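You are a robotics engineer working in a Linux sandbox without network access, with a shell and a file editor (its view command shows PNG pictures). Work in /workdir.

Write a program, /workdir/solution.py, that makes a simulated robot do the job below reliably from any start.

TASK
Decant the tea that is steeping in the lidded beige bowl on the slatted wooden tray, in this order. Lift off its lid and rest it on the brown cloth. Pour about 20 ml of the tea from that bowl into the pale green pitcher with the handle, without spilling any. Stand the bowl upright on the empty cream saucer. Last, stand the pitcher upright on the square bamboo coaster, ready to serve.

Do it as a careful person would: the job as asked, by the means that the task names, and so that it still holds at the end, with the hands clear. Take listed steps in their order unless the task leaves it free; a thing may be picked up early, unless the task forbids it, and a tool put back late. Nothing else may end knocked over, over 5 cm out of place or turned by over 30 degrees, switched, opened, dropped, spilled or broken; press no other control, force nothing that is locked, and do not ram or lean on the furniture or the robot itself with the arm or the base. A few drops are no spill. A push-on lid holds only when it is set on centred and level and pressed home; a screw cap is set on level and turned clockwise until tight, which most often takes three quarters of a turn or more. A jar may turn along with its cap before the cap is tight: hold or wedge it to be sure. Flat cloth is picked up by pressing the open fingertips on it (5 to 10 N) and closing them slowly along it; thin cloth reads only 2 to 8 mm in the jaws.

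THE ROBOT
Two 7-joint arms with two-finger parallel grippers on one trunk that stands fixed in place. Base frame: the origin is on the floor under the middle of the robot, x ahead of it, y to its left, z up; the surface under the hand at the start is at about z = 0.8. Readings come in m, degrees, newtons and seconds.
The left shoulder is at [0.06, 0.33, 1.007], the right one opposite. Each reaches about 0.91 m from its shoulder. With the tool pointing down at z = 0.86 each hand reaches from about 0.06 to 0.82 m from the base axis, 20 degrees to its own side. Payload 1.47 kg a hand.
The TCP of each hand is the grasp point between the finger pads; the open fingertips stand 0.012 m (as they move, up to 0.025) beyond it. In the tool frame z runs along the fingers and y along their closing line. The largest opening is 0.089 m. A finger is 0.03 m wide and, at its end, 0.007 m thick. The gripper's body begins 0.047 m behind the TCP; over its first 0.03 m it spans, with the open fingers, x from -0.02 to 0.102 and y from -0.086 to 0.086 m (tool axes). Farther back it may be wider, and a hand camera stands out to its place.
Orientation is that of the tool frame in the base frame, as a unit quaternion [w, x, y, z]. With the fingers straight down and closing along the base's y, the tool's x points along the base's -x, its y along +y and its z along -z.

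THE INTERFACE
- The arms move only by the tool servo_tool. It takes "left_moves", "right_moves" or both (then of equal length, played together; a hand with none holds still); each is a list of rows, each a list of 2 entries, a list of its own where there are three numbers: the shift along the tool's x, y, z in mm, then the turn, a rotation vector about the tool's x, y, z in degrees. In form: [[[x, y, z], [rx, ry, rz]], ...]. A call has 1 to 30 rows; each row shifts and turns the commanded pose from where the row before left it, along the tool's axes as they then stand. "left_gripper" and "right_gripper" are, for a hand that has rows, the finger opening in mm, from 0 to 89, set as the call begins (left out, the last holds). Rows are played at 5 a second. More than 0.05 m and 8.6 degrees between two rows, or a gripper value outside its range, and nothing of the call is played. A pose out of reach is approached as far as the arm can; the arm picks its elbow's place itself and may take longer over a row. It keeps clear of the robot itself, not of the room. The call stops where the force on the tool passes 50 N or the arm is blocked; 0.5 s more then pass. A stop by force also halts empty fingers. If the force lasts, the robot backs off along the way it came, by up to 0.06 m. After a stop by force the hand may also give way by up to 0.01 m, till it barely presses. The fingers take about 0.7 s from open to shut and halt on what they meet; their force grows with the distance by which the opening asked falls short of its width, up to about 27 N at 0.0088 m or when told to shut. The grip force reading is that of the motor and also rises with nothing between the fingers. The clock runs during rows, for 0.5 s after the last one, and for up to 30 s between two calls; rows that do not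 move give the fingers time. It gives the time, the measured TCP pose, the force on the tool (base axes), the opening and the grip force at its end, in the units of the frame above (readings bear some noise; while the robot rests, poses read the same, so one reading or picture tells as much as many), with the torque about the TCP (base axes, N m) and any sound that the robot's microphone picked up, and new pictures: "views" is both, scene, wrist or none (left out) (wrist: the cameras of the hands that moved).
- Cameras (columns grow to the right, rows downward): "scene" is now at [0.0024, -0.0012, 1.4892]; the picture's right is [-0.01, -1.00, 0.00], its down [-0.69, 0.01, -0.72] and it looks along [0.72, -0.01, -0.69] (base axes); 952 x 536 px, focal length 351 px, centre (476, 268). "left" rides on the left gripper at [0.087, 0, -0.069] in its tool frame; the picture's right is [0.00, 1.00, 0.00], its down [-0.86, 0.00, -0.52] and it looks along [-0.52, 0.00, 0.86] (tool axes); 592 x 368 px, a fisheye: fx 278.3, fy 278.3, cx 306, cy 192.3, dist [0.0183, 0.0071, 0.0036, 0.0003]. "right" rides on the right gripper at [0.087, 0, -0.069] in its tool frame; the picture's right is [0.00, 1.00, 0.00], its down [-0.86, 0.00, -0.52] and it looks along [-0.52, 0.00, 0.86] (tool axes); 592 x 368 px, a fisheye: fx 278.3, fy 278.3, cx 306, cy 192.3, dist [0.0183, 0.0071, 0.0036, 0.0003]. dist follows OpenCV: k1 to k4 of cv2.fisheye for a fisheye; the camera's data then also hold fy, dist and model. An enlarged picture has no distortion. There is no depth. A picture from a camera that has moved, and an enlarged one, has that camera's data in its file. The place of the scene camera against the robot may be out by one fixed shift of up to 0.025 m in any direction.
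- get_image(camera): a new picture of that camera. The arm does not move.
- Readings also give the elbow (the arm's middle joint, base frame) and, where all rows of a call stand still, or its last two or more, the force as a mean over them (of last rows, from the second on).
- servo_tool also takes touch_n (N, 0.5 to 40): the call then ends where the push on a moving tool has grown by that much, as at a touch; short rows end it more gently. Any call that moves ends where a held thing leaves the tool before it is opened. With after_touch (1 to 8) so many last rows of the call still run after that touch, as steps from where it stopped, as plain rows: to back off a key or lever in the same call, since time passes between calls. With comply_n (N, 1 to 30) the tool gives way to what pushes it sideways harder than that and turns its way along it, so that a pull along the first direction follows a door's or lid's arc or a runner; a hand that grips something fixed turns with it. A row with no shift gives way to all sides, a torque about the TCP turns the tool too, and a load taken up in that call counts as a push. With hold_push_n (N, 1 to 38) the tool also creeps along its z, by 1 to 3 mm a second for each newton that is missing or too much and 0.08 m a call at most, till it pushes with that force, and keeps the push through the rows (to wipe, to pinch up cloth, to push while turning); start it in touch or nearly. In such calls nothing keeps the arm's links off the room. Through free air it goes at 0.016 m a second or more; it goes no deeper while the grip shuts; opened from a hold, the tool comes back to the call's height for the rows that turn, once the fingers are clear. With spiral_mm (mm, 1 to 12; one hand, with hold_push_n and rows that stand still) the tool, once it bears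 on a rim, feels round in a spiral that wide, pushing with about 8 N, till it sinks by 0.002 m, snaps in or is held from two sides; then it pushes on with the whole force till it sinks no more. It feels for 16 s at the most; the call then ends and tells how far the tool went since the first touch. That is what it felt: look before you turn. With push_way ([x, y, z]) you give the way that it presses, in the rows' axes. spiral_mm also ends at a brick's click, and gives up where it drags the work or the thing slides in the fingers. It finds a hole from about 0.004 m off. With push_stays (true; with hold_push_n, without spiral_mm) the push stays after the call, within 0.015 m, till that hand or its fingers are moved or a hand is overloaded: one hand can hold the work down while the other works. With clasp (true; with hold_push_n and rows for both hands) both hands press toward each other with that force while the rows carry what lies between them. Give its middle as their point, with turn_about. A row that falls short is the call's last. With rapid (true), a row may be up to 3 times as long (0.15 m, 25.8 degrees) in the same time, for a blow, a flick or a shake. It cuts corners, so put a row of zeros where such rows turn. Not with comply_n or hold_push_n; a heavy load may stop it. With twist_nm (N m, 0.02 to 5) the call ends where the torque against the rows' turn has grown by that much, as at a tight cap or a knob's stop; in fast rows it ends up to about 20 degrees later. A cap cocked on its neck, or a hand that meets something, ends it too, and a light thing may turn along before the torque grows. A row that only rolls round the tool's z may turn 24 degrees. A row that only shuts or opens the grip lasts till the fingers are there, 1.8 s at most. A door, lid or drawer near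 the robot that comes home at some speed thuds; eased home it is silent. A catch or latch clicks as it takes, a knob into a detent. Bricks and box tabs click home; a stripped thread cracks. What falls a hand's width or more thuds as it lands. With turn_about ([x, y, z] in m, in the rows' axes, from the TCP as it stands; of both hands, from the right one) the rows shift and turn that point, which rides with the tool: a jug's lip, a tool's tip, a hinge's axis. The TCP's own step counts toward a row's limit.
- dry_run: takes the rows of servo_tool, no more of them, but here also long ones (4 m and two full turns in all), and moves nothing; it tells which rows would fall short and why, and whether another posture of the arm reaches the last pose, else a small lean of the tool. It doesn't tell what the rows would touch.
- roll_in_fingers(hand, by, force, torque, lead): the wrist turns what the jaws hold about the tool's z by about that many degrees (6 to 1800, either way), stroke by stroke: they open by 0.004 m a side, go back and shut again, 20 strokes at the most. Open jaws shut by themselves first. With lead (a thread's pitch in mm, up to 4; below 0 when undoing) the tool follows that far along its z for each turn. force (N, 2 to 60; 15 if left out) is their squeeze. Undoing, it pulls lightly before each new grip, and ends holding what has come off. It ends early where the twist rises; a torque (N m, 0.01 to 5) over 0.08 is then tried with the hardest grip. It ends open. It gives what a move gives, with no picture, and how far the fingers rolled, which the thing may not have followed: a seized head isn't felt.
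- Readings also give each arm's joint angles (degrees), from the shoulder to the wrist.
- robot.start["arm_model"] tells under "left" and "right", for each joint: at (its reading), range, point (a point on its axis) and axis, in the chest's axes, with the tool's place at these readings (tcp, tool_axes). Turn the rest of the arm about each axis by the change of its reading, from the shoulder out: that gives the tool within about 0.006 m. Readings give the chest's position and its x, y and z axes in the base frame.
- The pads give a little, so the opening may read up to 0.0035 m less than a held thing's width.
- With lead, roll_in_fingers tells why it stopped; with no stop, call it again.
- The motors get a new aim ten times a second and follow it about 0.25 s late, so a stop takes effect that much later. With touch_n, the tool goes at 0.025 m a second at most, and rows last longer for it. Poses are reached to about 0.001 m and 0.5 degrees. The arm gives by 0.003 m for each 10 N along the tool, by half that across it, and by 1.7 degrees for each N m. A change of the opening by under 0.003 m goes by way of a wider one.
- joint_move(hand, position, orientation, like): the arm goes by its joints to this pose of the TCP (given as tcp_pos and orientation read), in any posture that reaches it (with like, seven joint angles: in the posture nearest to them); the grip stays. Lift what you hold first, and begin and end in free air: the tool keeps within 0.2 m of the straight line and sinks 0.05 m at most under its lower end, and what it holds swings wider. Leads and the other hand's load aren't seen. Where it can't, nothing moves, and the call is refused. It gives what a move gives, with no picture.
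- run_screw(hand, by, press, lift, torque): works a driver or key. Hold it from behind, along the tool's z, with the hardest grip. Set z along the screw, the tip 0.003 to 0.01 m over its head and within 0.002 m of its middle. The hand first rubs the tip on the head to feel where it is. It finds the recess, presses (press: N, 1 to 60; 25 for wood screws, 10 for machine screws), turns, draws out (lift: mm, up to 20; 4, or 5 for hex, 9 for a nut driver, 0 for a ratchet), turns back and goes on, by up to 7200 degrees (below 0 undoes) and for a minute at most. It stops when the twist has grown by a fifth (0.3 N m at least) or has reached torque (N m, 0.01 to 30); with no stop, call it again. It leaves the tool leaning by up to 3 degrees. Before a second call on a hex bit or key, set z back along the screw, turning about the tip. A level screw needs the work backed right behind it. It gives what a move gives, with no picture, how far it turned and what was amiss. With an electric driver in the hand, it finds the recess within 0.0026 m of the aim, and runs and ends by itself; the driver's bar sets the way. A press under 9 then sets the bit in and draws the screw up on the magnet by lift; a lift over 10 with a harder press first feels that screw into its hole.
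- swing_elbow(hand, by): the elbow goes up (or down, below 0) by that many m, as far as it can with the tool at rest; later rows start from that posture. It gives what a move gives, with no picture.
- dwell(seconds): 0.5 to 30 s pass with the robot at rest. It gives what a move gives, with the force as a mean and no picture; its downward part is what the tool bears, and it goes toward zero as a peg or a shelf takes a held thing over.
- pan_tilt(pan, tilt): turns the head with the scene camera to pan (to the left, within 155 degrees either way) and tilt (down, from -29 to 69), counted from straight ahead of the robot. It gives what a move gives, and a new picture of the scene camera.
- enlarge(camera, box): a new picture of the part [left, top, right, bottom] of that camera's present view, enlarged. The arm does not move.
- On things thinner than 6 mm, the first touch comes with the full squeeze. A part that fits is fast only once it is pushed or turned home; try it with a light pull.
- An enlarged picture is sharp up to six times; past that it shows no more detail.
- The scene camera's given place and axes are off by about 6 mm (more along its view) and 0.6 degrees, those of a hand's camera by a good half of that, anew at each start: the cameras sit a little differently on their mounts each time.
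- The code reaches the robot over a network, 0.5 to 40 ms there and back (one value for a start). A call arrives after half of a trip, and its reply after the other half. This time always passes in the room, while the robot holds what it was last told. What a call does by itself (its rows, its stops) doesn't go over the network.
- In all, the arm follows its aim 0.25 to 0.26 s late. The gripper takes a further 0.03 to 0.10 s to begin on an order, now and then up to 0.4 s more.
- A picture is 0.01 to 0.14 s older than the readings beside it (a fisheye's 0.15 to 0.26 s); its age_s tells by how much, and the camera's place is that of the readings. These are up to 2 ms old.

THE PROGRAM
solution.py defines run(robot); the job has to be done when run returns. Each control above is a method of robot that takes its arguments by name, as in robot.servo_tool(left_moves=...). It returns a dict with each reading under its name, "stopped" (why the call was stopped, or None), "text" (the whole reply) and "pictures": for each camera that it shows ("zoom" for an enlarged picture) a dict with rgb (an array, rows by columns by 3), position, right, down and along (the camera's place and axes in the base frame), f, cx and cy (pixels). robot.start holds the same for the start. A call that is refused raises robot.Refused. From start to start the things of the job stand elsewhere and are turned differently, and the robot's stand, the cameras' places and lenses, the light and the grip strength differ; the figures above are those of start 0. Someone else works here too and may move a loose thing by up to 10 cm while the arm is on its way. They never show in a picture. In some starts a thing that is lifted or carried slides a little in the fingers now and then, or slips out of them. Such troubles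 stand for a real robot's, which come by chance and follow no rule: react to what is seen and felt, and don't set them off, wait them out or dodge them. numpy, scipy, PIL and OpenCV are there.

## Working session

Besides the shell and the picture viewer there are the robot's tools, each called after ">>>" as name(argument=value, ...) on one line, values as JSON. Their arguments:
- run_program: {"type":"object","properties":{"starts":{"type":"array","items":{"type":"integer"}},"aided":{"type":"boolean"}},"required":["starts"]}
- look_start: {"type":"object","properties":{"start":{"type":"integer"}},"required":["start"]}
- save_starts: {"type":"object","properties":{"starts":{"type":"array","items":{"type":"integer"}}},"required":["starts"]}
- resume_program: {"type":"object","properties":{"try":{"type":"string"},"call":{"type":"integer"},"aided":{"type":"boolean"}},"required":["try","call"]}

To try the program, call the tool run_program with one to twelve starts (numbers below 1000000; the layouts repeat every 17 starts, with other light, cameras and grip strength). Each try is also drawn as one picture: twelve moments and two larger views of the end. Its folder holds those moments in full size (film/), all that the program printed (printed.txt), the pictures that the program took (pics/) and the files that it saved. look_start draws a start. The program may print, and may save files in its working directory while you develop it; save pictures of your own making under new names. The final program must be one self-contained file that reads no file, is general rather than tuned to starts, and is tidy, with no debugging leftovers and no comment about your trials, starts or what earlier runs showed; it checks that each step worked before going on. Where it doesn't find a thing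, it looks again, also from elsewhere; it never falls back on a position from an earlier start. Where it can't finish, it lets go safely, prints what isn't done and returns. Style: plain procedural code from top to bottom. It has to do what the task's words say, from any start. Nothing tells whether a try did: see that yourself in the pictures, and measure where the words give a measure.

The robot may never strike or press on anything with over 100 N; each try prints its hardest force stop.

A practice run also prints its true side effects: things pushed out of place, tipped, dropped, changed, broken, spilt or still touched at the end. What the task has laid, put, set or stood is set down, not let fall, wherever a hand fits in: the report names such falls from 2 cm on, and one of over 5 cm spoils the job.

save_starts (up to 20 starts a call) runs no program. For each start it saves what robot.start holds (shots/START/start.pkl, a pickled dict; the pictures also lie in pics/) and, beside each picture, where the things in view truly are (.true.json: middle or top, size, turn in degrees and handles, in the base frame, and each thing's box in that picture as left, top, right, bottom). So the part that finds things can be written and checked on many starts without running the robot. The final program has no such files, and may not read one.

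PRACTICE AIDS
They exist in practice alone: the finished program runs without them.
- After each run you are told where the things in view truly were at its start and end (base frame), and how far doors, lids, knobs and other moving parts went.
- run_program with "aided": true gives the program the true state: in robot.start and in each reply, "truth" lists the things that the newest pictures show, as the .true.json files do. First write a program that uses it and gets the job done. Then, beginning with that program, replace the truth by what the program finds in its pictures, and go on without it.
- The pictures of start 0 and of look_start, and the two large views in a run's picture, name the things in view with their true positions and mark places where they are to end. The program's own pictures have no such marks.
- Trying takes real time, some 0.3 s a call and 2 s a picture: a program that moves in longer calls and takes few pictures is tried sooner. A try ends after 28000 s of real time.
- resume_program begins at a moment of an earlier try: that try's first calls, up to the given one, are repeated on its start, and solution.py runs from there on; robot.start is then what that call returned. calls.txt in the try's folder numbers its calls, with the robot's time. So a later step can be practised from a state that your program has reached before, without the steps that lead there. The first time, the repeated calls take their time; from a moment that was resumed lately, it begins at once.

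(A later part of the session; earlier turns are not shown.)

```bash
cd /workdir && ls && wc -l src/*.py && cat src/a_head.py src/b_geom.py
```

```text
dev
pics
runs
shots
solution.py
src
start0
   58 src/a_head.py
   53 src/b_geom.py
  222 src/c_pics.py
  259 src/d_arm.py
  232 src/e_steps.py
  824 total
"""Decant tea: lid onto the cloth, 20 ml into the pitcher, bowl onto the saucer, pitcher onto the coaster.

Lengths are in metres, angles in degrees, volumes in ml; places are in the base frame.
"""
from collections import namedtuple

import cv2
import numpy as np
from scipy.optimize import least_squares
from scipy.spatial.transform import Rotation

UP = np.array([0.0, 0.0, 1.0])
SHOULDER = {"left": np.array([0.06, 0.33]), "right": np.array([0.06, -0.33])}
INWARD = {"left": -1, "right": 1}  # sign of a turn toward the robot's middle
CAMERA_PLACE = np.array([0.087, 0.0, -0.069])  # hand camera, in the tool frame
CAMERA_VIEW = np.array([-0.52, 0.0, 0.854])
COUNTER, TRAY = 0.800, 0.850  # heights of the two work surfaces

# Ranges of hue, saturation and lightness, all taken against the grey of the counter.
COLOURS = {
    "grey": ((-181, 181), (-1.0, 0.16), (-0.8, 0.7)),
    "beige": ((8, 30), (0.27, 1.0), (-1.0, 0.6)),
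    "wall": ((0, 45), (0.27, 2.0), (-2.5, 0.6)),
    "cream": ((3, 32), (0.11, 0.42), (0.2, 1.3)),
    "brown": ((10, 36), (0.16, 0.30), (-0.5, 0.35)),
    "green": ((-60, -4), (0.10, 0.7), (-1.0, 1.1)),
    "bamboo": ((18, 42), (0.28, 1.2), (-0.7, 0.7)),
    "red": ((42, 80), (0.55, 3.0), (-2.0, 0.5)),
}
# size is a radius or half a side; height is that of the outline over what the thing stands on;
# insets are the distances inside a round outline at which the colour has to show.
Thing = namedtuple("Thing", "colour outline size height insets least_score")
THINGS = {
    "bowl": Thing("beige", "disc", 0.0460, 0.0555, (0.008,), 0.72),
    "saucer": Thing("cream", "disc", 0.0515, 0.0130, (0.008, 0.018), 0.40),
    "lid": Thing("beige", "disc", 0.0370, 0.0025, (0.008,), 0.40),
    "cup": Thing("green", "disc", 0.0370, 0.0320, (0.005,), 0.50),
    "pitcher": Thing("green", "ring", 0.0360, 0.0730, (0.008,), 0.50),
    "coaster": Thing("bamboo", "square", 0.0425, 0.0070, (), 0.56),
    "cloth": Thing("brown", "square", 0.0820, 0.0040, (), 0.56),
}
# The inside of the bowl: volume of tea, and the depth under the rim and radius of its surface.
TEA_ML = (4, 8, 15, 24, 35, 48, 61)
TEA_DEPTH = (0.0437, 0.0414, 0.0381, 0.0342, 0.0302, 0.0258, 0.0217)
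TEA_RADIUS = (0.0215, 0.0237, 0.0260, 0.0279, 0.0297, 0.0313, 0.0326)
# Openings of the fingers in mm: on the way in, the steps of shutting, on a good hold, on letting go.
Grip = namedtuple("Grip", "before shutting holding after")
GRIPS = {
    "lid": Grip(42, (10,), 20.5, 45),
    "bowl": Grip(89, (71, 45), 74.0, 85),
    "pitcher": Grip(89, (55,), 75.5, 89),
}

WANTED_ML = 20.0
POUR_TILT, POUR_LEFT_ML, POUR_ML_PER_DEGREE = 52.3, 15.0, 1.55  # what stays in the tipped bowl
LIP = np.array([0.046, 0.0, 0.0555])  # pouring lip, from the bowl's foot
WELL = 0.004  # floor of the saucer and of the coaster, over what they stand on
CARRY = TRAY + 0.087  # height of a load's foot that clears the cups and the pitcher


# ---------------------------------------------------------------- geometry

def way(heading):
    return np.array([np.cos(np.radians(heading)), np.sin(np.radians(heading)), 0.0])


def tool_axes(heading, pitch):
    """Tool frame whose fingers point along heading, pitch below level, with the camera on top."""
    c, s = np.cos(np.radians(pitch)), np.sin(np.radians(pitch))
    x, z = s * way(heading) + c * UP, c * way(heading) - s * UP
    return np.column_stack([x, np.cross(z, x), z])


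def thing_axes(heading, tilt=0.0):
    """Forward, left and up of a thing that faces heading and is tipped forward by tilt."""
    return Rotation.from_euler("ZY", [heading, tilt], degrees=True).as_matrix()


def view_pose(target, heading, pitch, distance):
    """Tool pose from which the hand's camera looks straight at target."""
    axes = tool_axes(heading, pitch)
    return target - axes @ (CAMERA_PLACE + distance * CAMERA_VIEW), axes


def carrying(load, place, heading, tilt=0.0, point=(0, 0, 0)):
    """Tool pose that brings a point of the load (in its own axes, from its foot) to place."""
    frame = thing_axes(heading, tilt)
    axes = frame @ load["axes"].T
    return place - frame @ point - axes @ load["foot"], axes


def bearing(hand, place):
    dx, dy = place[:2] - SHOULDER[hand]
    return np.degrees(np.arctan2(dy, dx))


def apart(a, b):
    """Level distance between two places."""
    return np.linalg.norm(np.asarray(a)[:2] - np.asarray(b)[:2])


def at_height(place, z):
    return np.array([place[0], place[1], z])


def spokes(count, axis=UP):
    """Unit vectors all round an axis."""
    u = np.cross([0.0, 1.0, 0.0], axis)
    u /= np.linalg.norm(u)
    angles = np.linspace(0, 2 * np.pi, count, endpoint=False)[:, None]
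    return np.cos(angles) * u + np.sin(angles) * np.cross(axis, u)
```

```bash
cd /workdir && cat src/d_arm.py
```

```text
# ---------------------------------------------------------------- moving

def pose(job, hand):
    w, x, y, z = job["now"][hand + "_orientation"]
    return np.array(job["now"][hand + "_tcp_pos"]), Rotation.from_quat([x, y, z, w]).as_matrix()


def turn_between(axes, other):
    return Rotation.from_matrix(axes.T @ other).as_rotvec(degrees=True)


def play(job, hand, poses, **options):
    """Lead the hand through these poses. True if the touch asked for ended the way."""
    rows, (place, axes) = [], pose(job, hand)
    for next_place, next_axes in poses:
        rows.append([(axes.T @ (next_place - place) * 1000).tolist(), turn_between(axes, next_axes).tolist()])
        place, axes = next_place, next_axes
    for first in range(0, len(rows), 30):
        job["now"] = job["robot"].servo_tool(**{hand + "_moves": rows[first:first + 30]}, **options)
        check_load(job, hand)
        if job["now"]["stopped"] and "touch_n" in options:
            return True
        if job["now"]["stopped"]:
            raise RuntimeError(job["now"]["stopped"])
    reached, reached_axes = pose(job, hand)
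    if np.linalg.norm(reached - place) > 0.006 or np.linalg.norm(turn_between(reached_axes, axes)) > 2.5:
        raise RuntimeError(f"the {hand} hand fell short of its aim")
    return False


def move(job, hand, place, axes, speed=0.13, spin=30, **options):
    """Straight, eased move that ends at rest."""
    start, start_axes = pose(job, hand)
    turn = turn_between(start_axes, axes)
    count = int(np.ceil(5 * max(np.linalg.norm(place - start) / speed, np.linalg.norm(turn) / spin, 0.2)))
    shares = np.cumsum([1 / 3, 2 / 3] + [1] * (count - 1) + [2 / 3, 1 / 3, 0]) / (count + 1)
    return play(job, hand, [(start + k * (place - start),
                             start_axes @ Rotation.from_rotvec(k * turn, degrees=True).as_matrix())
                            for k in shares], **options)


def shift(job, hand, by, **options):
    place, axes = pose(job, hand)
    return move(job, hand, place + by, axes, **options)


def travel(job, hand, place, axes):
    """Take the empty hand by its joints to a pose in free air, with the elbow up."""
    x, y, z, w = Rotation.from_matrix(axes).as_quat().tolist()
    job["now"] = job["robot"].joint_move(hand=hand, position=place.tolist(), orientation=[w, x, y, z],
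                                         like=[INWARD[hand] * float(bearing(hand, place)), 0, 0, 110, 0, 40, 0])
    if job["now"]["stopped"]:
        raise RuntimeError(job["now"]["stopped"])


def rise(job, hand):
    """Lift the empty hand clear of everything on the counter."""
    short = 1.03 - pose(job, hand)[0][2]
    if short > 0.01:
        shift(job, hand, short * UP)


def park(job, hand):
    rise(job, hand)
    travel(job, hand, np.array([0.47, 1.15 * SHOULDER[hand][1], 1.22]), tool_axes(0, 45))


def handier(left_place, right_reach, right_place, left_reach):
    """The right hand, unless the left place is beyond it and the right place is within the left's reach."""
    beyond = apart(left_place, SHOULDER["right"]) > right_reach
    return "left" if beyond and apart(right_place, SHOULDER["left"]) < left_reach else "right"


# ---------------------------------------------------------------- holding

def opening(job, hand):
    return job["now"][hand + "_width"] * 1000


def set_fingers(job, hand, width, lift=0.0):
    place, axes = pose(job, hand)
    play(job, hand, [(place + lift * UP, axes)] * 3, **{hand + "_gripper": float(width)})


def check_load(job, hand):
    """Notice when the fingers have shut because their load is gone."""
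    load = job["load"][hand]
    if load and opening(job, hand) < GRIPS[load["name"]].shutting[-1] + 2:
        job["load"][hand] = None
        place, axes = pose(job, hand)
        foot = place + axes @ load["foot"]
        on_tray = cv2.pointPolygonTest(job["tray"], foot[:2].tolist(), False) > 0
        job["place"][load["name"]] = at_height(foot, (TRAY if on_tray else COUNTER) + THINGS[load["name"]].height)
        raise RuntimeError(f"the {load['name']} is not in the fingers")


def take(job, hand, name, foot, heading, place, axes):
    """Feel the way in to the given tool pose and shut the fingers on the thing that stands at foot."""
    grip = GRIPS[name]
    if move(job, hand, place, axes, speed=0.02, touch_n=3, **{hand + "_gripper": grip.before}):
        raise RuntimeError(f"the fingers met something on their way to the {name}")
    for width in grip.shutting:
        set_fingers(job, hand, width)
    if abs(opening(job, hand) - grip.holding) > 5:
        raise RuntimeError(f"the fingers have no good hold of the {name}")
    place, axes = pose(job, hand)
    job["load"][hand] = {"name": name, "foot": axes.T @ (foot - place), "axes": axes.T @ thing_axes(heading),
                         "home": (foot, heading)}


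def set_down(job, hand, foot, heading):
    """Lower the load till it stands at foot, let go and draw the fingers back."""
    load = job["load"][hand]
    move(job, hand, *carrying(load, foot + 0.025 * UP, heading), speed=0.06)
    if load["name"] == "bowl":
        picture(job, hand)
        move(job, hand, *carrying(load, foot + 0.018 * UP, heading), speed=0.03)
    if not move(job, hand, *carrying(load, foot - 0.012 * UP, heading), speed=0.007, touch_n=1.5):
        raise RuntimeError(f"the {load['name']} found nothing to stand on")
    job["load"][hand] = None
    job["place"][load["name"]] = foot + THINGS[load["name"]].height * UP
    grip = GRIPS[load["name"]]
    for width in np.arange(opening(job, hand) + 2, grip.holding + 6, 3.5):  # lets it sink gently if it rode up
        set_fingers(job, hand, width, 0.001)
    draw_back(job, hand, grip.after)


def draw_back(job, hand, width):
    set_fingers(job, hand, width, 0.001)
    shift(job, hand, -0.07 * pose(job, hand)[1][:, 2], speed=0.05)


def let_go(job):
    """Stand what is held back where it was taken from, and take both hands out of the way."""
    for hand, load in job["load"].items():
        place, axes = pose(job, hand)
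        if load:
            forward = axes @ load["axes"][:, 0]
            foot, heading = load["home"]
            move(job, hand, *carrying(load, at_height(place + axes @ load["foot"], CARRY),
                                      np.degrees(np.arctan2(forward[1], forward[0]))), speed=0.05)
            move(job, hand, *carrying(load, at_height(foot, CARRY), heading))
            set_down(job, hand, foot, heading)
        elif place[2] < 1.0:
            draw_back(job, hand, 89)
        park(job, hand)


# ---------------------------------------------------------------- looking

def picture(job, camera, box=None):
    """A new picture, with the camera's mounting error taken out and the hand and its load masked."""
    if box:
        raw = job["robot"].enlarge(camera=camera, box=box)["pictures"]["zoom"]
    else:
        raw = job["robot"].get_image(camera=camera)["pictures"][camera]
    place, axes = (None, np.eye(3)) if camera == "scene" else pose(job, camera)
    pic = remount(prepare(raw, axes), job["mount"][camera])
    if camera not in job["grey"]:
        job["grey"][camera] = counter_grey(pic)
    pic["tone"] -= job["grey"][camera]
    if camera == "scene":
        return pic
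    load = job["load"][camera]
    if load:
        radius, height = THINGS[load["name"]][2:4]
        if load["name"] == "bowl":
            pic["bowl in view"] = follow_bowl(pic, load, place, axes)
        foot, up = place + axes @ load["foot"], axes @ load["axes"][:, 2]
        hide(pic, np.vstack([foot + k * height * up + (radius + 0.005) * spokes(24, up) for k in (0.3, 1)]))
    half = job["now"][camera + "_width"] / 2
    finger = np.array([[x, half + y, z] for x in (-0.017, 0.017)
                       for y, z in ((0, 0.022), (0.012, 0.022), (0, -0.047), (0.04, -0.047))])
    for side in (-1, 1):
        hide(pic, place + finger * [1, side, 1] @ axes.T)
    return pic


def follow_bowl(pic, load, place, axes):
    """Update how the bowl sits in the fingers from its rim; False if the rim can't be made out."""
    up = axes @ load["axes"][:, 2]
    rim = place + axes @ load["foot"] + LIP[2] * up
    for guess in (0, 0, 0), (0.008, 0, 0), (0, 0, 0.008), (-0.008, 0, 0), (0, 0, -0.008):
        middle, axis, share = fit_free_rim(pic, "bowl", rim + axes @ guess, up)
        if share > 0.6:
            up = axes.T @ axis
            forward = np.cross(up, [0, 1, 0]) / np.hypot(up[0], up[2])
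            load["axes"] = np.column_stack([forward, np.cross(up, forward), up])
            load["foot"] = axes.T @ (middle - place) - LIP[2] * up
            return True
    return False


def search(job, names):
    """Find things with the head's camera, turning it this way and that until all are seen."""
    missing = list(names)
    for pan, tilt in (0, 52), (-25, 50), (25, 50), (0, 38):
        if not np.allclose(job["now"]["head pan, tilt"], (pan, tilt), atol=1):
            job["now"] = job["robot"].pan_tilt(pan=pan, tilt=tilt)
        pic = picture(job, "scene")
        if job["tray"] is None:
            job["tray"] = tray_outline(pic)
        for name in missing.copy() if job["tray"] is not None else ():
            first_height = (TRAY if name in ("bowl", "saucer") else COUNTER) + THINGS[name].height
            height = job["place"][name][2] if name in job["place"] else first_height
            found = find(pic, name, np.array([0.5, 0.0, height]), 0.7, job["tray"])
            if found is not None:
                job["place"][name] = found
                missing.remove(name)
        if not missing:
            return
    raise RuntimeError("can't see the " + " or the ".join(missing))


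def sight(job, hand, name, view, tolerance=0.015):
    """Take up the pose view(place of the thing) and look, until it is seen where it was expected."""
    for _ in range(6):
        expected = job["place"][name]
        move(job, hand, *view(expected))
        pic = picture(job, hand)
        found = find(pic, name, expected, 0.13, job["tray"])
        if found is None:
            search(job, [name])
            continue
        job["place"][name] = found
        if apart(found, expected) < tolerance:
            return pic
    raise RuntimeError(f"can't get a steady view of the {name}")


def go_over(job, hand, name):
    """Bring the empty hand over a thing and look straight down on it."""
    def view(place):
        return view_pose(place, bearing(hand, place), 58, 0.25)
    rise(job, hand)
    travel(job, hand, *view(job["place"][name]))
    return sight(job, hand, name, view)


def calibrate(job, hand):
    """Work out how the hand's camera sits on its mount from three views of the bowl's rim."""
    go_over(job, hand, "bowl")
    views = []
    for turn, pitch in (50, 30), (10, 65), (-35, 45):
        pic = sight(job, hand, "bowl",
                    lambda rim: view_pose(rim, bearing(hand, rim) + INWARD[hand] * turn, pitch, 0.21))
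        views.append((pic, rim_marks(pic, "bowl", job["place"]["bowl"], UP, 0.002)))
    rim = job["place"]["bowl"]

    def residuals(x):
        misses = [misfit(remount(pic, x[:6]), marks, rim + [*x[6:], 0]) for pic, marks in views]
        return np.concatenate(misses + [x[:3] / 0.008, x[3:6] / 0.015])

    fit = solve(residuals, least_squares(residuals, np.zeros(8), loss="soft_l1", x_scale=0.001).x)
    if np.median(abs(fit.fun)) > 0.8 or np.linalg.norm(fit.x[:3]) > 0.012:
        raise RuntimeError("the views of the bowl disagree")
    job["mount"][hand], job["place"]["bowl"] = fit.x[:6], rim + [*fit.x[6:], 0]
```

```bash
cd /workdir && cat src/e_steps.py
```

```text
# ---------------------------------------------------------------- the steps

def look_round(job):
    """Find everything, and bring the head's camera into line with the right hand's."""
    for hand in SHOULDER:
        park(job, hand)
        picture(job, hand)
    search(job, ["bowl", "saucer", "cloth", "pitcher", "coaster"])
    seen_by_head = job["place"]["bowl"]
    calibrate(job, "right")
    error = job["place"]["bowl"] - seen_by_head
    if np.linalg.norm(error) < 0.06:
        job["mount"]["scene"][:3] += error
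        job["tray"] += error[:2].astype(np.float32)
        for name in "saucer", "cloth", "pitcher", "coaster":
            job["place"][name] = job["place"][name] + error


def rest_lid(job):
    hand = handier(job["place"]["cloth"], 0.81, job["place"]["bowl"], 0.80)
    if hand == "left":
        park(job, "right")
    if not job["mount"][hand].any():
        calibrate(job, hand)
    if pose(job, hand)[0][2] > 1.15:
        go_over(job, hand, "bowl")
    sight(job, hand, "bowl", lambda rim: (rim + 0.09 * UP, tool_axes(bearing(hand, rim), 50)))
    foot = job["place"]["bowl"] - 0.0075 * UP
    heading = bearing(hand, foot)
    take(job, hand, "lid", foot, heading, foot + 0.0435 * UP, tool_axes(heading, 50))
    shift(job, hand, (CARRY - foot[2]) * UP, speed=0.05)

    def facing(cloth):
        """A near cloth is met from the side, so that the wrist never stands straight."""
        return bearing(hand, cloth) + INWARD[hand] * np.interp(apart(cloth, SHOULDER[hand]), (0.6, 0.72), (35, 0))

    sight(job, hand, "cloth", lambda cloth: carrying(
        job["load"][hand], at_height(cloth - 0.09 * way(facing(cloth)), CARRY), facing(cloth)), 0.03)
    cloth = job["place"]["cloth"]
    heading = facing(cloth)
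    spot = cloth - np.clip(apart(cloth, SHOULDER[hand]) - 0.82, 0, 0.04) * way(heading)
    set_down(job, hand, spot, heading)

    sight(job, hand, "lid", lambda lid: view_pose(lid, heading, 50, 0.24))
    if apart(job["place"]["lid"], cloth) > 0.05:
        raise RuntimeError("the lid is not on the cloth")
    if hand == "left":
        park(job, hand)


def bowl_grip(foot, heading):
    """Tool pose that cradles the bowl low on its flaring wall."""
    return foot + 0.029 * UP - 0.013 * way(heading), tool_axes(heading, 24)


def free_heading(job, pic):
    """Heading from which the open fingers best clear the cups and the saucer beside the bowl."""
    foot = job["place"]["bowl"] - LIP[2] * UP
    neighbours = []
    for name in "cup", "cup", "saucer":
        found = find(pic, name, at_height(foot, TRAY + THINGS[name].height), 0.16, job["tray"],
                     [place for place, _ in neighbours])
        if found is not None:
            neighbours.append((found, THINGS[name].size + 0.001))
    fingers = np.array([[x, y, z] for x in (-0.015, 0, 0.015) for y in (-0.0515, 0.0515)
                        for z in np.linspace(-0.045, 0.012, 20)])
    easiest = bearing("right", foot) + 55

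    def merit(heading):
        place, axes = bowl_grip(foot, heading)
        points = place + fingers @ axes.T
        gaps = [np.hypot(np.maximum(np.linalg.norm((points - rim)[:, :2], axis=1) - radius, 0),
                         np.maximum(points[:, 2] - rim[2], 0)).min() for rim, radius in neighbours]
        return min(gaps + [0.008]) - 0.00005 * abs(heading - easiest)
    return max(easiest + np.arange(-90, 32, 2), key=merit)


def lift_bowl(job):
    heading = free_heading(job, go_over(job, "right", "bowl"))

    def before(rim, up=0.0):
        place, axes = bowl_grip(rim - LIP[2] * UP, heading)
        return place - 0.075 * axes[:, 2] + up * UP, axes
    rim = job["place"]["bowl"]
    move(job, "right", *before(rim, 0.06))
    sight(job, "right", "bowl", before)
    if apart(job["place"]["bowl"], rim) > 0.008:
        raise RuntimeError("the bowl has been moved")
    foot = job["place"]["bowl"] - LIP[2] * UP
    take(job, "right", "bowl", foot, heading, *bowl_grip(foot, heading))
    shift(job, "right", (CARRY - foot[2]) * UP, speed=0.05)
    picture(job, "right")


def measure_tea(job):
    load = job["load"]["right"]
    for _ in range(2):
        pic = picture(job, "right", [166, 100, 446, 368])
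        place, axes = pose(job, "right")
        up = axes @ load["axes"][:, 2]
        volume = tea_volume(pic, place + axes @ load["foot"] + LIP[2] * up, up) if pic["bowl in view"] else None
        if volume is not None:
            return volume
        shift(job, "right", 0.02 * UP)
    raise RuntimeError("can't make out the level of the tea")


def pouring_pose(job, rim, tilt, short=0.008, above=None):
    """Tool pose with the bowl tipped and its lip short of the pitcher's middle, above its rim."""
    heading = bearing("right", rim) + np.interp(apart(rim, SHOULDER["right"]), (0.25, 0.45, 0.7), (95, 62, 40))
    above = above or np.interp(tilt, (32, 45, 53), (0.045, 0.028, 0.022))
    return carrying(job["load"]["right"], rim - short * way(heading) + above * UP, heading, tilt, LIP)


def tip_bowl(job, steepest):
    """Tip the bowl over the pitcher in stages, watching how it sits; returns the tilt that it reached."""
    rim, tilt = job["place"]["pitcher"], 32.0
    for stage, rests in (steepest - 9, 0), (steepest - 3, 0), (steepest, 12):
        tilts = [*np.linspace(tilt, stage, int(abs(stage - tilt)) + 2)[1:]] + [stage] * (rests + 1)
        play(job, "right", [pouring_pose(job, rim, t) for t in tilts])
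        picture(job, "right")
        tilt = np.degrees(np.arccos(pose(job, "right")[1][2] @ job["load"]["right"]["axes"][:, 2]))
    play(job, "right", [pouring_pose(job, rim, t) for t in [*np.linspace(tilt, 32, 9)[1:], 32, 32, 32]])
    return tilt


def pour_tea(job):
    def level_beside():
        move(job, "right", *pouring_pose(job, job["place"]["pitcher"], 0, 0.085, 0.12), spin=20)
        play(job, "right", [pose(job, "right")] * 4)
        return measure_tea(job)

    lift_bowl(job)
    left = level_beside()
    keep = job.setdefault("tea at first", left) - WANTED_ML
    tilt = POUR_TILT - (keep - POUR_LEFT_ML) / POUR_ML_PER_DEGREE
    for _ in range(4):
        if left < keep + 1.75:
            break
        sight(job, "right", "pitcher", lambda rim: pouring_pose(job, rim, 26, 0.085, 0.075))
        sight(job, "right", "pitcher", lambda rim: pouring_pose(job, rim, 32), 0.005)
        reached = tip_bowl(job, tilt)
        left = level_beside()
        tilt = reached + min((left - keep) / POUR_ML_PER_DEGREE, 8)
    print(f"Poured {job['tea at first'] - left:.0f} ml.")
    if abs(left - keep) > 5:
        raise RuntimeError(f"that is not about {WANTED_ML:.0f} ml")


def stand_bowl(job):
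    if not job["load"]["right"]:
        lift_bowl(job)

    def over(saucer, short=0.0, tilt=0.0):
        heading = bearing("right", saucer) + 50
        return carrying(job["load"]["right"], at_height(saucer - short * way(heading), CARRY), heading, tilt)
    move(job, "right", *over(job["place"]["saucer"], 0.14))
    sight(job, "right", "saucer", lambda saucer: over(saucer, 0.14, 30))
    saucer = job["place"]["saucer"]
    heading = bearing("right", saucer) + 50
    move(job, "right", *over(saucer), speed=0.1)
    set_down(job, "right", at_height(saucer, TRAY + WELL), heading)

    pic = sight(job, "right", "bowl", lambda rim: view_pose(rim, heading, 20, 0.16))
    upright = fit_free_rim(pic, "bowl", job["place"]["bowl"], UP)[1][2] > np.cos(np.radians(8))
    if apart(job["place"]["bowl"], saucer) > 0.008 or not upright:
        raise RuntimeError("the bowl does not sit in the saucer")


def stand_pitcher(job):
    hand = handier(job["place"]["pitcher"], 0.65, job["place"]["coaster"], 0.70)
    if hand == "left":
        park(job, "right")
    handle = handle_heading(go_over(job, hand, "pitcher"), job["place"]["pitcher"])
    if handle is None:
        raise RuntimeError("can't see the pitcher's handle")
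    rim = job["place"]["pitcher"]
    offset = np.clip((handle - bearing(hand, rim) + 90) % 180 - 90, -65, 65)
    heading = bearing(hand, rim) + offset
    axes = tool_axes(heading, 90)
    move(job, hand, rim + 0.08 * UP, axes, **{hand + "_gripper": 89})
    sight(job, hand, "pitcher", lambda seen: (seen + 0.04 * UP, axes))
    if apart(job["place"]["pitcher"], rim) > 0.012:
        raise RuntimeError("the pitcher has been moved")
    rim = job["place"]["pitcher"]
    take(job, hand, "pitcher", rim - THINGS["pitcher"].height * UP, heading, rim - 0.013 * UP, axes)
    shift(job, hand, 0.035 * UP, speed=0.05)

    def facing(coaster):
        """Sideways where the reach allows: the arm folds less and the handle points past the tray."""
        aside = np.interp(apart(coaster, SHOULDER[hand]), (0.55, 0.68), (85, 0))
        return bearing(hand, coaster) + np.copysign(aside, offset)

    sight(job, hand, "coaster", lambda coaster: carrying(job["load"][hand], coaster + 0.045 * UP, facing(coaster)), 0.01)
    coaster = job["place"]["coaster"]
    set_down(job, hand, at_height(coaster, COUNTER + WELL), facing(coaster))

    axes = pose(job, hand)[1]
    sight(job, hand, "pitcher", lambda seen: (seen + 0.09 * UP, axes))
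    if apart(job["place"]["pitcher"], coaster) > 0.012:
        raise RuntimeError("the pitcher is not in the middle of the coaster")
    park(job, hand)


def attempt(job, action):
    """Carry out an action; False, with the reason printed, if it failed."""
    try:
        action(job)
        return True
    except (RuntimeError, job["robot"].Refused) as trouble:
        print(f"{action.__name__}: {trouble}")
        return False


def run(robot):
    job = {"robot": robot, "now": robot.start, "place": {}, "tray": None, "grey": {},
           "mount": {camera: np.zeros(6) for camera in ("scene", "left", "right")},
           "load": {"right": None, "left": None}}
    steps = [(look_round, "finding the things"), (rest_lid, "lid on the cloth"),
             (pour_tea, "tea in the pitcher"), (stand_bowl, "bowl on the saucer"),
             (stand_pitcher, "pitcher on the coaster")]
    for index, (step, _) in enumerate(steps):
        for _ in range(4):
            if attempt(job, step):
                break
            attempt(job, let_go) or attempt(job, let_go)
        else:
            print("Not done: " + ", ".join(what for _, what in steps[index:]) + ".")
            return
    print("The tea is decanted and ready to serve.")
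```

```bash
cd /workdir && cat src/c_pics.py
```

```text
# ---------------------------------------------------------------- pictures

def prepare(raw, carrier):
    """A picture as the finders use it. carrier holds the axes of what the camera is mounted on."""
    tone = np.log(cv2.GaussianBlur(raw["rgb"].astype(np.float32), (0, 0), 0.8) + 4)
    pic = {
        "tone": tone, "hidden": np.zeros(tone.shape[:2], np.uint8), "carrier": carrier,
        "position": np.array(raw["position"], float),
        "axes": np.column_stack([raw["right"], raw["down"], raw["along"]]),
        "focal": np.array([raw["f"], raw.get("fy", raw["f"])]),
        "middle": np.array([raw["cx"], raw["cy"]]) - 0.5,
        "dist": raw["dist"] if raw.get("model") == "fisheye" else None,
    }
    if pic["dist"] is not None:
        rows, columns = np.indices(tone.shape[:2])
        pic["hidden"][np.hypot(columns - raw["cx"], rows - raw["cy"]) > 1.05 * raw["f"]] = 1
    return pic


def remount(pic, error):
    """The picture with its camera shifted and turned by a mounting error, given in the carrier's axes."""
    return dict(pic, position=pic["position"] + pic["carrier"] @ error[:3],
                axes=Rotation.from_rotvec(pic["carrier"] @ error[3:]).as_matrix() @ pic["axes"])


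def project(pic, points):
    d = (points - pic["position"]) @ pic["axes"]
    if pic["dist"] is None:
        scale = 1 / np.maximum(d[..., 2], 1e-3)
    else:
        off = np.hypot(d[..., 0], d[..., 1]) + 1e-9
        angle = np.arctan2(off, d[..., 2])
        scale = angle * np.polyval([*pic["dist"][::-1], 1], angle ** 2) / off
    return pic["middle"] + pic["focal"] * d[..., :2] * scale[..., None]


def read_pixels(pic, pixels):
    """Log colours at a 2-D array of pixels, and which of them are in view."""
    pixels = np.clip(pixels, -9, 9999).astype(np.float32)
    tone = cv2.remap(pic["tone"], pixels, None, cv2.INTER_LINEAR, borderMode=cv2.BORDER_REPLICATE)
    hidden = cv2.remap(pic["hidden"], pixels, None, cv2.INTER_NEAREST, borderValue=1)
    return tone, hidden == 0


def hide(pic, points):
    """Mark what lies behind the hull of these points as not in view."""
    cv2.fillConvexPoly(pic["hidden"], cv2.convexHull(project(pic, points).astype(np.int32)), 1)


def plan_grid(middle, half, step):
    steps = np.arange(-round(half / step), round(half / step) + 1) * step
    x, y = np.meshgrid(steps, steps, indexing="ij")
    return middle + np.stack([x, y, 0 * x], -1)


def counter_grey(pic):
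    """Log colour of the bare counter before the robot, the reference for all colours."""
    tone, seen = read_pixels(pic, project(pic, plan_grid(np.array([0.42, 0.0, COUNTER]), 0.2, 0.005)))
    red, green, blue = tone[seen].T
    return np.median(green) + np.array([np.median(red - green), 0, np.median(blue - green)], np.float32)


def has_colour(tone, colour):
    red, blue = tone[..., 0] - tone[..., 1], tone[..., 2] - tone[..., 1]
    values = np.degrees(np.arctan2(red, -blue)), np.hypot(red, blue), tone[..., 1]
    return np.all([(low < v) & (v < high) for v, (low, high) in zip(values, COLOURS[colour])], axis=0)


# ---------------------------------------------------------------- finding things in a picture

def tray_outline(pic):
    """Corners of the largest red patch at the tray's height, or None."""
    grid = plan_grid(np.array([0.6, 0.0, TRAY]), 0.6, 0.005)
    tone, seen = read_pixels(pic, project(pic, grid))
    red = cv2.morphologyEx((has_colour(tone, "red") & seen).astype(np.uint8), cv2.MORPH_CLOSE, np.ones((5, 5)))
    count, labels, stats, _ = cv2.connectedComponentsWithStats(red)
    areas = stats[1:, cv2.CC_STAT_AREA] * 0.005 ** 2
    if count < 2 or areas.max() < 0.03:
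        return None
    return cv2.convexHull(grid[labels == 1 + areas.argmax()][:, :2].astype(np.float32))[:, 0]


def within(outline, grid):
    step = grid[1, 0, 0] - grid[0, 0, 0]
    corners = np.round((outline - grid[0, 0, :2]) / step)[:, ::-1].astype(np.int32)
    return cv2.fillConvexPoly(np.zeros(grid.shape[:2], np.uint8), corners, 1) > 0


def round_scores(pic, grid, name, least_seen):
    """For each grid point, how much of a circle about it looks like the thing's rim.

    A disc ends in an edge; a ring is paler than what lies on both sides of it.
    """
    colour, outline, radius = THINGS[name][:3]
    step = grid[1, 0, 0] - grid[0, 0, 0]
    tone, seen = read_pixels(pic, project(pic, grid))
    coloured, light = has_colour(tone, colour), tone[..., 0].copy()
    hits, views = np.zeros(seen.shape), np.zeros(seen.shape)
    for spoke in spokes(48):
        def at(image, beyond):
            return np.roll(image, np.round(-(radius + beyond) * spoke[:2] / step).astype(int), (0, 1))
        if outline == "ring":
            strength = np.minimum((at(light, 0) - at(light, 0.005)) / 0.2, (at(light, 0) - at(light, -0.006)) / 0.1)
        else:
            strength = np.abs(at(tone, -step) - at(tone, step)).sum(-1) / 0.5
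        in_view = at(seen, 0.004) & at(seen, -max(THINGS[name].insets))
        hits += np.clip(strength, 0, 1) * in_view * np.all([at(coloured, -d) for d in THINGS[name].insets], axis=0)
        views += in_view
    return hits / np.maximum(views, 48 * least_seen)


def square_scores(pic, grid, name, least_seen):
    """For each grid point, how well a square about it has the thing's colour, with bare counter around it."""
    colour, _, half = THINGS[name][:3]
    step = grid[1, 0, 0] - grid[0, 0, 0]
    tone, seen = read_pixels(pic, project(pic, grid))
    coloured, bare, seen = np.float32([has_colour(tone, colour) & seen, has_colour(tone, "grey") & seen, seen])
    offsets = plan_grid(np.zeros(3), 1.42 * (half + 0.015), step)

    def share(image, area):
        weights = area / area.sum()
        return cv2.filter2D(image, -1, weights) / np.maximum(cv2.filter2D(seen, -1, weights), least_seen)

    scores = []
    for turn in np.arange(0, 90, 7.5):
        extent = np.maximum(abs(offsets @ way(turn)), abs(offsets @ way(turn + 90)))
        scores.append(share(coloured, extent < half) * share(bare, (extent >= half) & (extent < half + 0.015)))
    return np.max(scores, axis=0)


def rim_marks(pic, name, middle, axis, window):
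    """Where each spoke crosses the thing's rim, within window of the given circle: (offsets, pixels, normals)."""
    colour, outline, radius = THINGS[name][:3]
    offsets = radius * spokes(96, axis)
    pixels = project(pic, middle + offsets)
    along = np.roll(pixels, -1, 0) - np.roll(pixels, 1, 0)
    normals = along[:, ::-1] * [-1, 1] / np.linalg.norm(along, axis=1, keepdims=True)
    scale = pic["focal"][0] / np.linalg.norm(middle - pic["position"])
    lines = pixels[:, None] + np.arange(-window * scale - 1, window * scale + 1, 0.25)[:, None] * normals[:, None]
    tone, seen = read_pixels(pic, lines)
    if outline == "ring":
        strength = tone[:, 2:-2, 0]
    else:
        inward = read_pixels(pic, lines[:, 2:-2] - 0.003 * scale * normals[:, None])[0]
        strength = np.linalg.norm(np.exp(tone[:, 4:] / 2) - np.exp(tone[:, :-4] / 2), axis=-1)
        strength *= 0.2 + has_colour(inward, colour)
    best = np.where(seen[:, 4:] & seen[:, :-4], strength, -np.inf).argmax(1) + 2
    keep = read_pixels(pic, pixels[:, None] + np.array([[-2], [2]]) * normals[:, None])[1].all(1)
    return offsets[keep], lines[np.arange(len(lines)), best][keep], normals[keep]


def misfit(pic, marks, middle, turn=(0, 0, 0)):
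    """Pixels by which a circle, turned about its middle, misses its marks."""
    offsets, pixels, normals = marks
    return ((project(pic, middle + offsets @ Rotation.from_rotvec(turn).as_matrix().T) - pixels) * normals).sum(1)


def solve(residuals, start):
    return least_squares(residuals, start, loss="cauchy", f_scale=0.6, x_scale=0.001)


def fit_level_rim(pic, name, middle):
    """Middle of a level rim of known height, from a near guess."""
    for window in (0.006, 0.003, 0.0015):
        marks = rim_marks(pic, name, middle, UP, window)
        if len(marks[0]) >= 12:
            middle = middle + [*solve(lambda xy: misfit(pic, marks, middle + [*xy, 0]), np.zeros(2)).x, 0]
    return middle


def fit_free_rim(pic, name, middle, axis):
    """Middle and axis of a rim in any pose, from a near guess, and the share of its marks that fit."""
    for window in (0.016, 0.010, 0.006, 0.003, 0.0015):
        marks = rim_marks(pic, name, middle, axis, window)
        if len(marks[0]) < 30:
            return middle, axis, 0.0
        across = 20 * spokes(4, axis)[:2]
        fit = solve(lambda x: misfit(pic, marks, middle + x[:3], x[3:] @ across), np.zeros(5))
        middle, axis = middle + fit.x[:3], Rotation.from_rotvec(fit.x[3:] @ across).apply(axis)
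    return middle, axis, np.mean(abs(fit.fun) < 0.003 * pic["focal"][0])


def find(pic, name, near, reach, tray, shun=()):
    """Middle of the thing's outline, at near's height and within reach of near, or None."""
    _, outline, size, height, _, least_score = THINGS[name]
    wide = reach > 0.2
    grid = plan_grid(near, reach + 1.5 * size, 0.004 if wide else 0.002)
    scores = (square_scores if outline == "square" else round_scores)(pic, grid, name, 0.9 if wide else 0.33)
    scores *= np.linalg.norm(grid - near, axis=-1) <= reach
    scores *= within(tray, grid) == (near[2] - height > (COUNTER + TRAY) / 2)
    for place in shun:
        scores *= np.linalg.norm((grid - place)[..., :2], axis=-1) > size
    best = grid[np.unravel_index(scores.argmax(), scores.shape)]
    if scores.max() < least_score:
        return None
    return best if outline == "square" else fit_level_rim(pic, name, best)


def handle_heading(pic, rim):
    """Direction in which the pitcher's handle stands out, seen from straight above, or None."""
    headings = np.arange(0, 360, 2.0)
    points = rim - 0.015 * UP + np.array([[r * way(h) for r in np.arange(0.050, 0.066, 0.001)] for h in headings])
    tone, seen = read_pixels(pic, project(pic, points))
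    green = (has_colour(tone, "green") & seen).mean(1)
    green = np.mean([np.roll(green, k) for k in range(-3, 4)], axis=0)
    return headings[green.argmax()] if green.max() > 0.15 else None


def tea_volume(pic, rim, axis):
    """Tea in the level bowl: the volume whose surface ends where the wall turns dark, or None."""
    volumes = np.arange(TEA_ML[0], TEA_ML[-1], 0.25)
    middles = rim - np.interp(volumes, TEA_ML, TEA_DEPTH)[:, None, None] * axis
    radii = np.interp(volumes, TEA_ML, TEA_RADIUS)[:, None, None]
    contrast = np.zeros(len(volumes))
    for shift in plan_grid(np.zeros(3), 0.0015, 0.0005).reshape(-1, 3):
        inside, outside = (read_pixels(pic, project(pic, middles + shift + (radii + side) * spokes(60)))[0]
                           for side in (-0.0003, 0.0003))
        step = np.clip(outside[..., 1] - inside[..., 1], 0, 0.2) * has_colour(outside, "wall")
        contrast = np.maximum(contrast, step.mean(1))
    return volumes[contrast.argmax()] if contrast.max() > 0.05 else None
```

```bash
cd /workdir && cat dev/wrap.py dev/build.sh dev/pv.py dev/pt.py; ls runs | tail -30; ls runs/021_start46
```

```text
# ======== development wrapper (logging only)
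import pickle, builtins, traceback, time
_D = {"T": {}, "n": 0, "clock": 0, "q": None, "job": None, "pic": None}
_TN = {'bowl':'gaiwan bowl','saucer':'gaiwan saucer','pitcher':'tea pitcher','coaster':'bamboo coaster','cloth':'tea cloth','lid':'gaiwan lid'}
def _log(*a, show=False):
    with open('log.txt', 'a') as f: builtins.print('%.1f' % _D["clock"], *a, file=f)
    if show: builtins.print('%.0f' % _D["clock"], *a)
def print(*a): _log(*a, show=True)
def _r(x, k=1000, d=1): return (np.round(np.asarray(x, float) * k, d) + 0).tolist()
def _true(n):
    t = _D["T"].get(_TN.get(n))
    if t is None: return None
    c = np.array(t['centre'])
    return c - 0.0135 * way(t['yaw']) if n == 'pitcher' else c
class _Proxy:
    def __init__(s, robot): s.r = robot; s.start = robot.start; s.Refused = robot.Refused; s.note(robot.start)
    def note(s, r):
        job = _D["job"]; held = {l["name"]: h for h, l in job["load"].items() if l} if job else {}
        for t in r.get('truth', []):
            n = {v: k for k, v in _TN.items()}.get(t['name'])
            if not n:
                o = _D.setdefault('O', {}).setdefault(t['name'], [])
                if all(np.linalg.norm(np.subtract(c, t['centre'])) > 0.005 for c in o):
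                    if len(o) > (t['name'] in ('tea cup',)): _log('OTHER', t['name'], o[-1], t['centre'])
                    o.append(t['centre'])
                continue
            o = _D["T"].get(t['name']); _D["T"][t['name']] = t
            if n in held:
                p, R = pose({'now': r if 'right_tcp_pos' in r else job['now']}, held[n]); q = R.T @ (t['centre'] - p)
                _log('     held', n, _r(q, d=0), t['tilt'], t['yaw'])
                if _D["q"] and _D["q"][0] == n and np.linalg.norm(q - _D["q"][1]) > 0.0027: _log('SLID', n, _r(_D["q"][1], d=0), _r(q, d=0), t['tilt'], show=True)
                _D["q"] = (n, q); _D["held " + n] = True
            elif _D.pop("held " + n, None): _D["q"] = None; _log('     now at', n, t['centre'], t['tilt'])
            elif o and np.linalg.norm(np.subtract(o['centre'], t['centre'])) > 0.0035: _log('MOVED', n, o['centre'], t['centre'], t.get('tilt'), show=True)
    def __getattr__(s, name):
        def call(**k):
            r = getattr(s.r, name)(**k); _D["clock"] = r.get('clock', _D["clock"])
            where = '/'.join(f.name for f in traceback.extract_stack()[:-1] if f.name in globals() and f.name not in ('run', '_run', 'attempt', 'play', 'move'))
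            h = k.get('hand') or ('left' if 'left_moves' in k else 'right')
            if name in ('servo_tool', 'joint_move'):
                _log(where, h[0], _r(r[h + '_tcp_pos']), _r(r[h + '_joint angles'], 1, 0), r[h + '_force'], r[h + '_width'], r[h + '_gripper_force'], [r[x] for x in r if 'sound' in x or 'hear' in x] or '', (r['stopped'] or '')[:150])
                if r['stopped'] and 'as was asked' not in r['stopped']: _log('STOP', where, r['stopped'][:200], show=True)
            s.note(r)
            if name in ('get_image', 'enlarge'):
                _D["n"] += 1; z = dict(r['pictures']['zoom' if name == 'enlarge' else k['camera']]); job = _D["job"]
                z.update(cam=k['camera'], read={a: b for a, b in job["now"].items() if a not in ('pictures', 'text', 'truth')}, truth=dict(_D["T"]), job=pickle.loads(pickle.dumps({a: b for a, b in job.items() if a not in ('robot', 'now')})))
                z['rgb'] = cv2.imencode('.png', z['rgb'])[1]
                pickle.dump(z, open('%02d_%s.pkl' % (_D["n"], where.split('/')[0]), 'wb')); _log('   picture', _D["n"], where, k['camera'])
            return r
        return call
_attempt, _find, _follow, _tea, _handle, _run, _calibrate = attempt, find, follow_bowl, tea_volume, handle_heading, run, calibrate
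def attempt(job, action): _D["job"] = job; _log('=====', action.__name__); return _attempt(job, action)
def find(pic, name, *a):
    p = _find(pic, name, *a); t = _true(name)
    _log('   find', name, None if p is None else _r(p), 'score %.2f' % _D.get('score', 0), 'err', None if p is None or t is None else _r((p - t)[:2])); return p
def follow_bowl(pic, load, place, axes):
    ok = _follow(pic, load, place, axes); up = axes @ load["axes"][:, 2]; t = _true('bowl')
    _log('   follow', ok, _r(load["foot"]), 'tilt %.1f side %.1f' % (np.degrees(np.arccos(min(1, up[2]))), np.degrees(load["axes"][1, 2])), 'err', None if t is None else _r(place + axes @ load["foot"] + 0.028 * up - t)); return ok
def tea_volume(*a): v = _tea(*a); _log('   tea', v); return v
def handle_heading(*a): v = _handle(*a); _log('   handle', v, _D["T"].get('tea pitcher', {}).get('yaw')); return v
def calibrate(job, hand):
    _calibrate(job, hand); t = _true('bowl'); _log('   mount', _r(job["mount"][hand][:3]), _r(job["mount"][hand][3:], 57.3, 2), 'err', None if t is None else _r((job["place"]["bowl"] - t)[:2]))
_measure = measure_tea
def measure_tea(job):
    v = _measure(job)
    if WEIGH:
        w = [job['robot'].dwell(seconds=30)['right_mean force'][2] for _ in range(WEIGH)]
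        _log('tea', v, 'weight', w, 'g %.1f' % (-np.mean(w) / 0.00981), show=True)
    return v
WEIGH = 0
def run(robot): _run(_Proxy(robot))
#!/bin/bash
cd /workdir; cat src/a_head.py src/b_geom.py src/c_pics.py src/d_arm.py src/e_steps.py > dev/prog.py
if [ "$1" = log ]; then sed 's/^    if scores.max() < least_score:/    _D["score"] = scores.max()\n&/' dev/prog.py | cat - dev/wrap.py > solution.py; elif [ "$1" = final ]; then cp dev/prog.py solution.py; fi
# montage of logged pictures: pv.py cols width files...
import sys,pickle,cv2,numpy as np
cols,w=int(sys.argv[1]),int(sys.argv[2]); ims=[]
for f in sys.argv[3:]:
    z=pickle.load(open(f,'rb')); im=cv2.imdecode(z['rgb'],1)[...,::-1].copy()
    im=cv2.resize(im,(w,int(im.shape[0]*w/im.shape[1])),interpolation=cv2.INTER_AREA)
    cv2.putText(im,f.split('_start')[-1][:-4],(4,14),0,0.45,(0,255,255),1); ims.append(im)
h=max(i.shape[0] for i in ims); ims=[np.pad(i,((0,h-i.shape[0]),(0,0),(0,0))) for i in ims]
while len(ims)%cols: ims.append(ims[0]*0)
cv2.imwrite('/workdir/dev/m.png',np.vstack([np.hstack(ims[i:i+cols]) for i in range(0,len(ims),cols)]))
import sys,glob,json,pickle,time
import numpy as np
SRC=''.join(open('/workdir/src/%s.py'%n).read() for n in ['a_head','b_geom','c_pics'])
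exec(SRC.replace("    if scores.max() < least_score:","    DBG.update(s=scores.max(),scores=scores,grid=grid,best=best)\n    if scores.max() < least_score:")); DBG={}
np.set_printoptions(precision=1,suppress=True,linewidth=200)
TN={'bowl':'gaiwan bowl','saucer':'gaiwan saucer','pitcher':'tea pitcher','coaster':'bamboo coaster','cloth':'tea cloth','lid':'gaiwan lid'}
BASE={'bowl':TRAY,'saucer':TRAY,'cup':TRAY}
def zof(n): return BASE.get(n,COUNTER)+THINGS[n].height
def true(T,n):
    t=T[TN[n]]; c=np.array(t['centre'])
    if n=='pitcher': c=c-0.0135*way(t['yaw'])
    return c
def load(p): return pickle.load(open(p,'rb'))
def second(r=0.03):
    s=DBG['scores']*(np.linalg.norm((DBG['grid']-DBG['best'])[...,:2],axis=-1)>r); DBG['p2']=DBG['grid'][np.unravel_index(s.argmax(),s.shape)]; return s.max()
def tpose(raw,h=None):
    h=h or raw['cam']; rd=raw.get('read',raw); q=rd[h+'_orientation']; return np.array(rd[h+'_tcp_pos']),Rotation.from_quat([q[1],q[2],q[3],q[0]]).as_matrix()

def lp(f):
    "logged picture -> pic, raw"
    z=load(f); z['rgb']=cv2.imdecode(z['rgb'],1); job=z['job']; cam=z['cam']
    p,R=(None,np.eye(3)) if cam=='scene' else tpose(z)
    pic=remount(prepare(z,R),job['mount'][cam]); pic['tone']-=job['grey'].get(cam,0)
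    if cam!='scene':
        w=z['read'][cam+'_width']/2
        for s in (-1,1): hide(pic,p+np.array([[x,s*(w+y),z_] for x in(-.017,.017) for y,z_ in ((0,.022),(.012,.022),(0,-.047),(.04,-.047))])@R.T)
    return pic,z
010_start26
010_start33
011_start0
012_start0
013_start0
014_start0
015_start0
017_start34
017_start35
018_start40
019_start34
019_start35
020_start36
020_start37
020_start38
020_start39
020_start41
020_start42
020_start43
020_start44
021_start43
021_start45
021_start46
021_start47
021_start48
021_start49
021_start50
021_start51
021_start52
021_start53
01_look_round.pkl
02_look_round.pkl
03_look_round.pkl
04_look_round.pkl
05_look_round.pkl
06_look_round.pkl
07_look_round.pkl
08_look_round.pkl
09_look_round.pkl
10_rest_lid.pkl
11_rest_lid.pkl
12_rest_lid.pkl
13_pour_tea.pkl
14_pour_tea.pkl
15_pour_tea.pkl
16_pour_tea.pkl
17_pour_tea.pkl
18_pour_tea.pkl
19_pour_tea.pkl
20_pour_tea.pkl
21_pour_tea.pkl
22_pour_tea.pkl
23_pour_tea.pkl
24_stand_bowl.pkl
25_stand_bowl.pkl
26_stand_bowl.pkl
27_stand_bowl.pkl
28_stand_bowl.pkl
29_stand_bowl.pkl
30_stand_bowl.pkl
31_stand_bowl.pkl
32_stand_bowl.pkl
33_stand_bowl.pkl
34_stand_bowl.pkl
35_stand_bowl.pkl
36_stand_bowl.pkl
37_stand_bowl.pkl
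38_stand_bowl.pkl
39_stand_bowl.pkl
40_stand_bowl.pkl
41_stand_bowl.pkl
42_stand_bowl.pkl
43_stand_bowl.pkl
44_stand_bowl.pkl
45_stand_bowl.pkl
46_stand_bowl.pkl
calls.txt
film
film.png
log.txt
pics
printed.txt
solution.py
```

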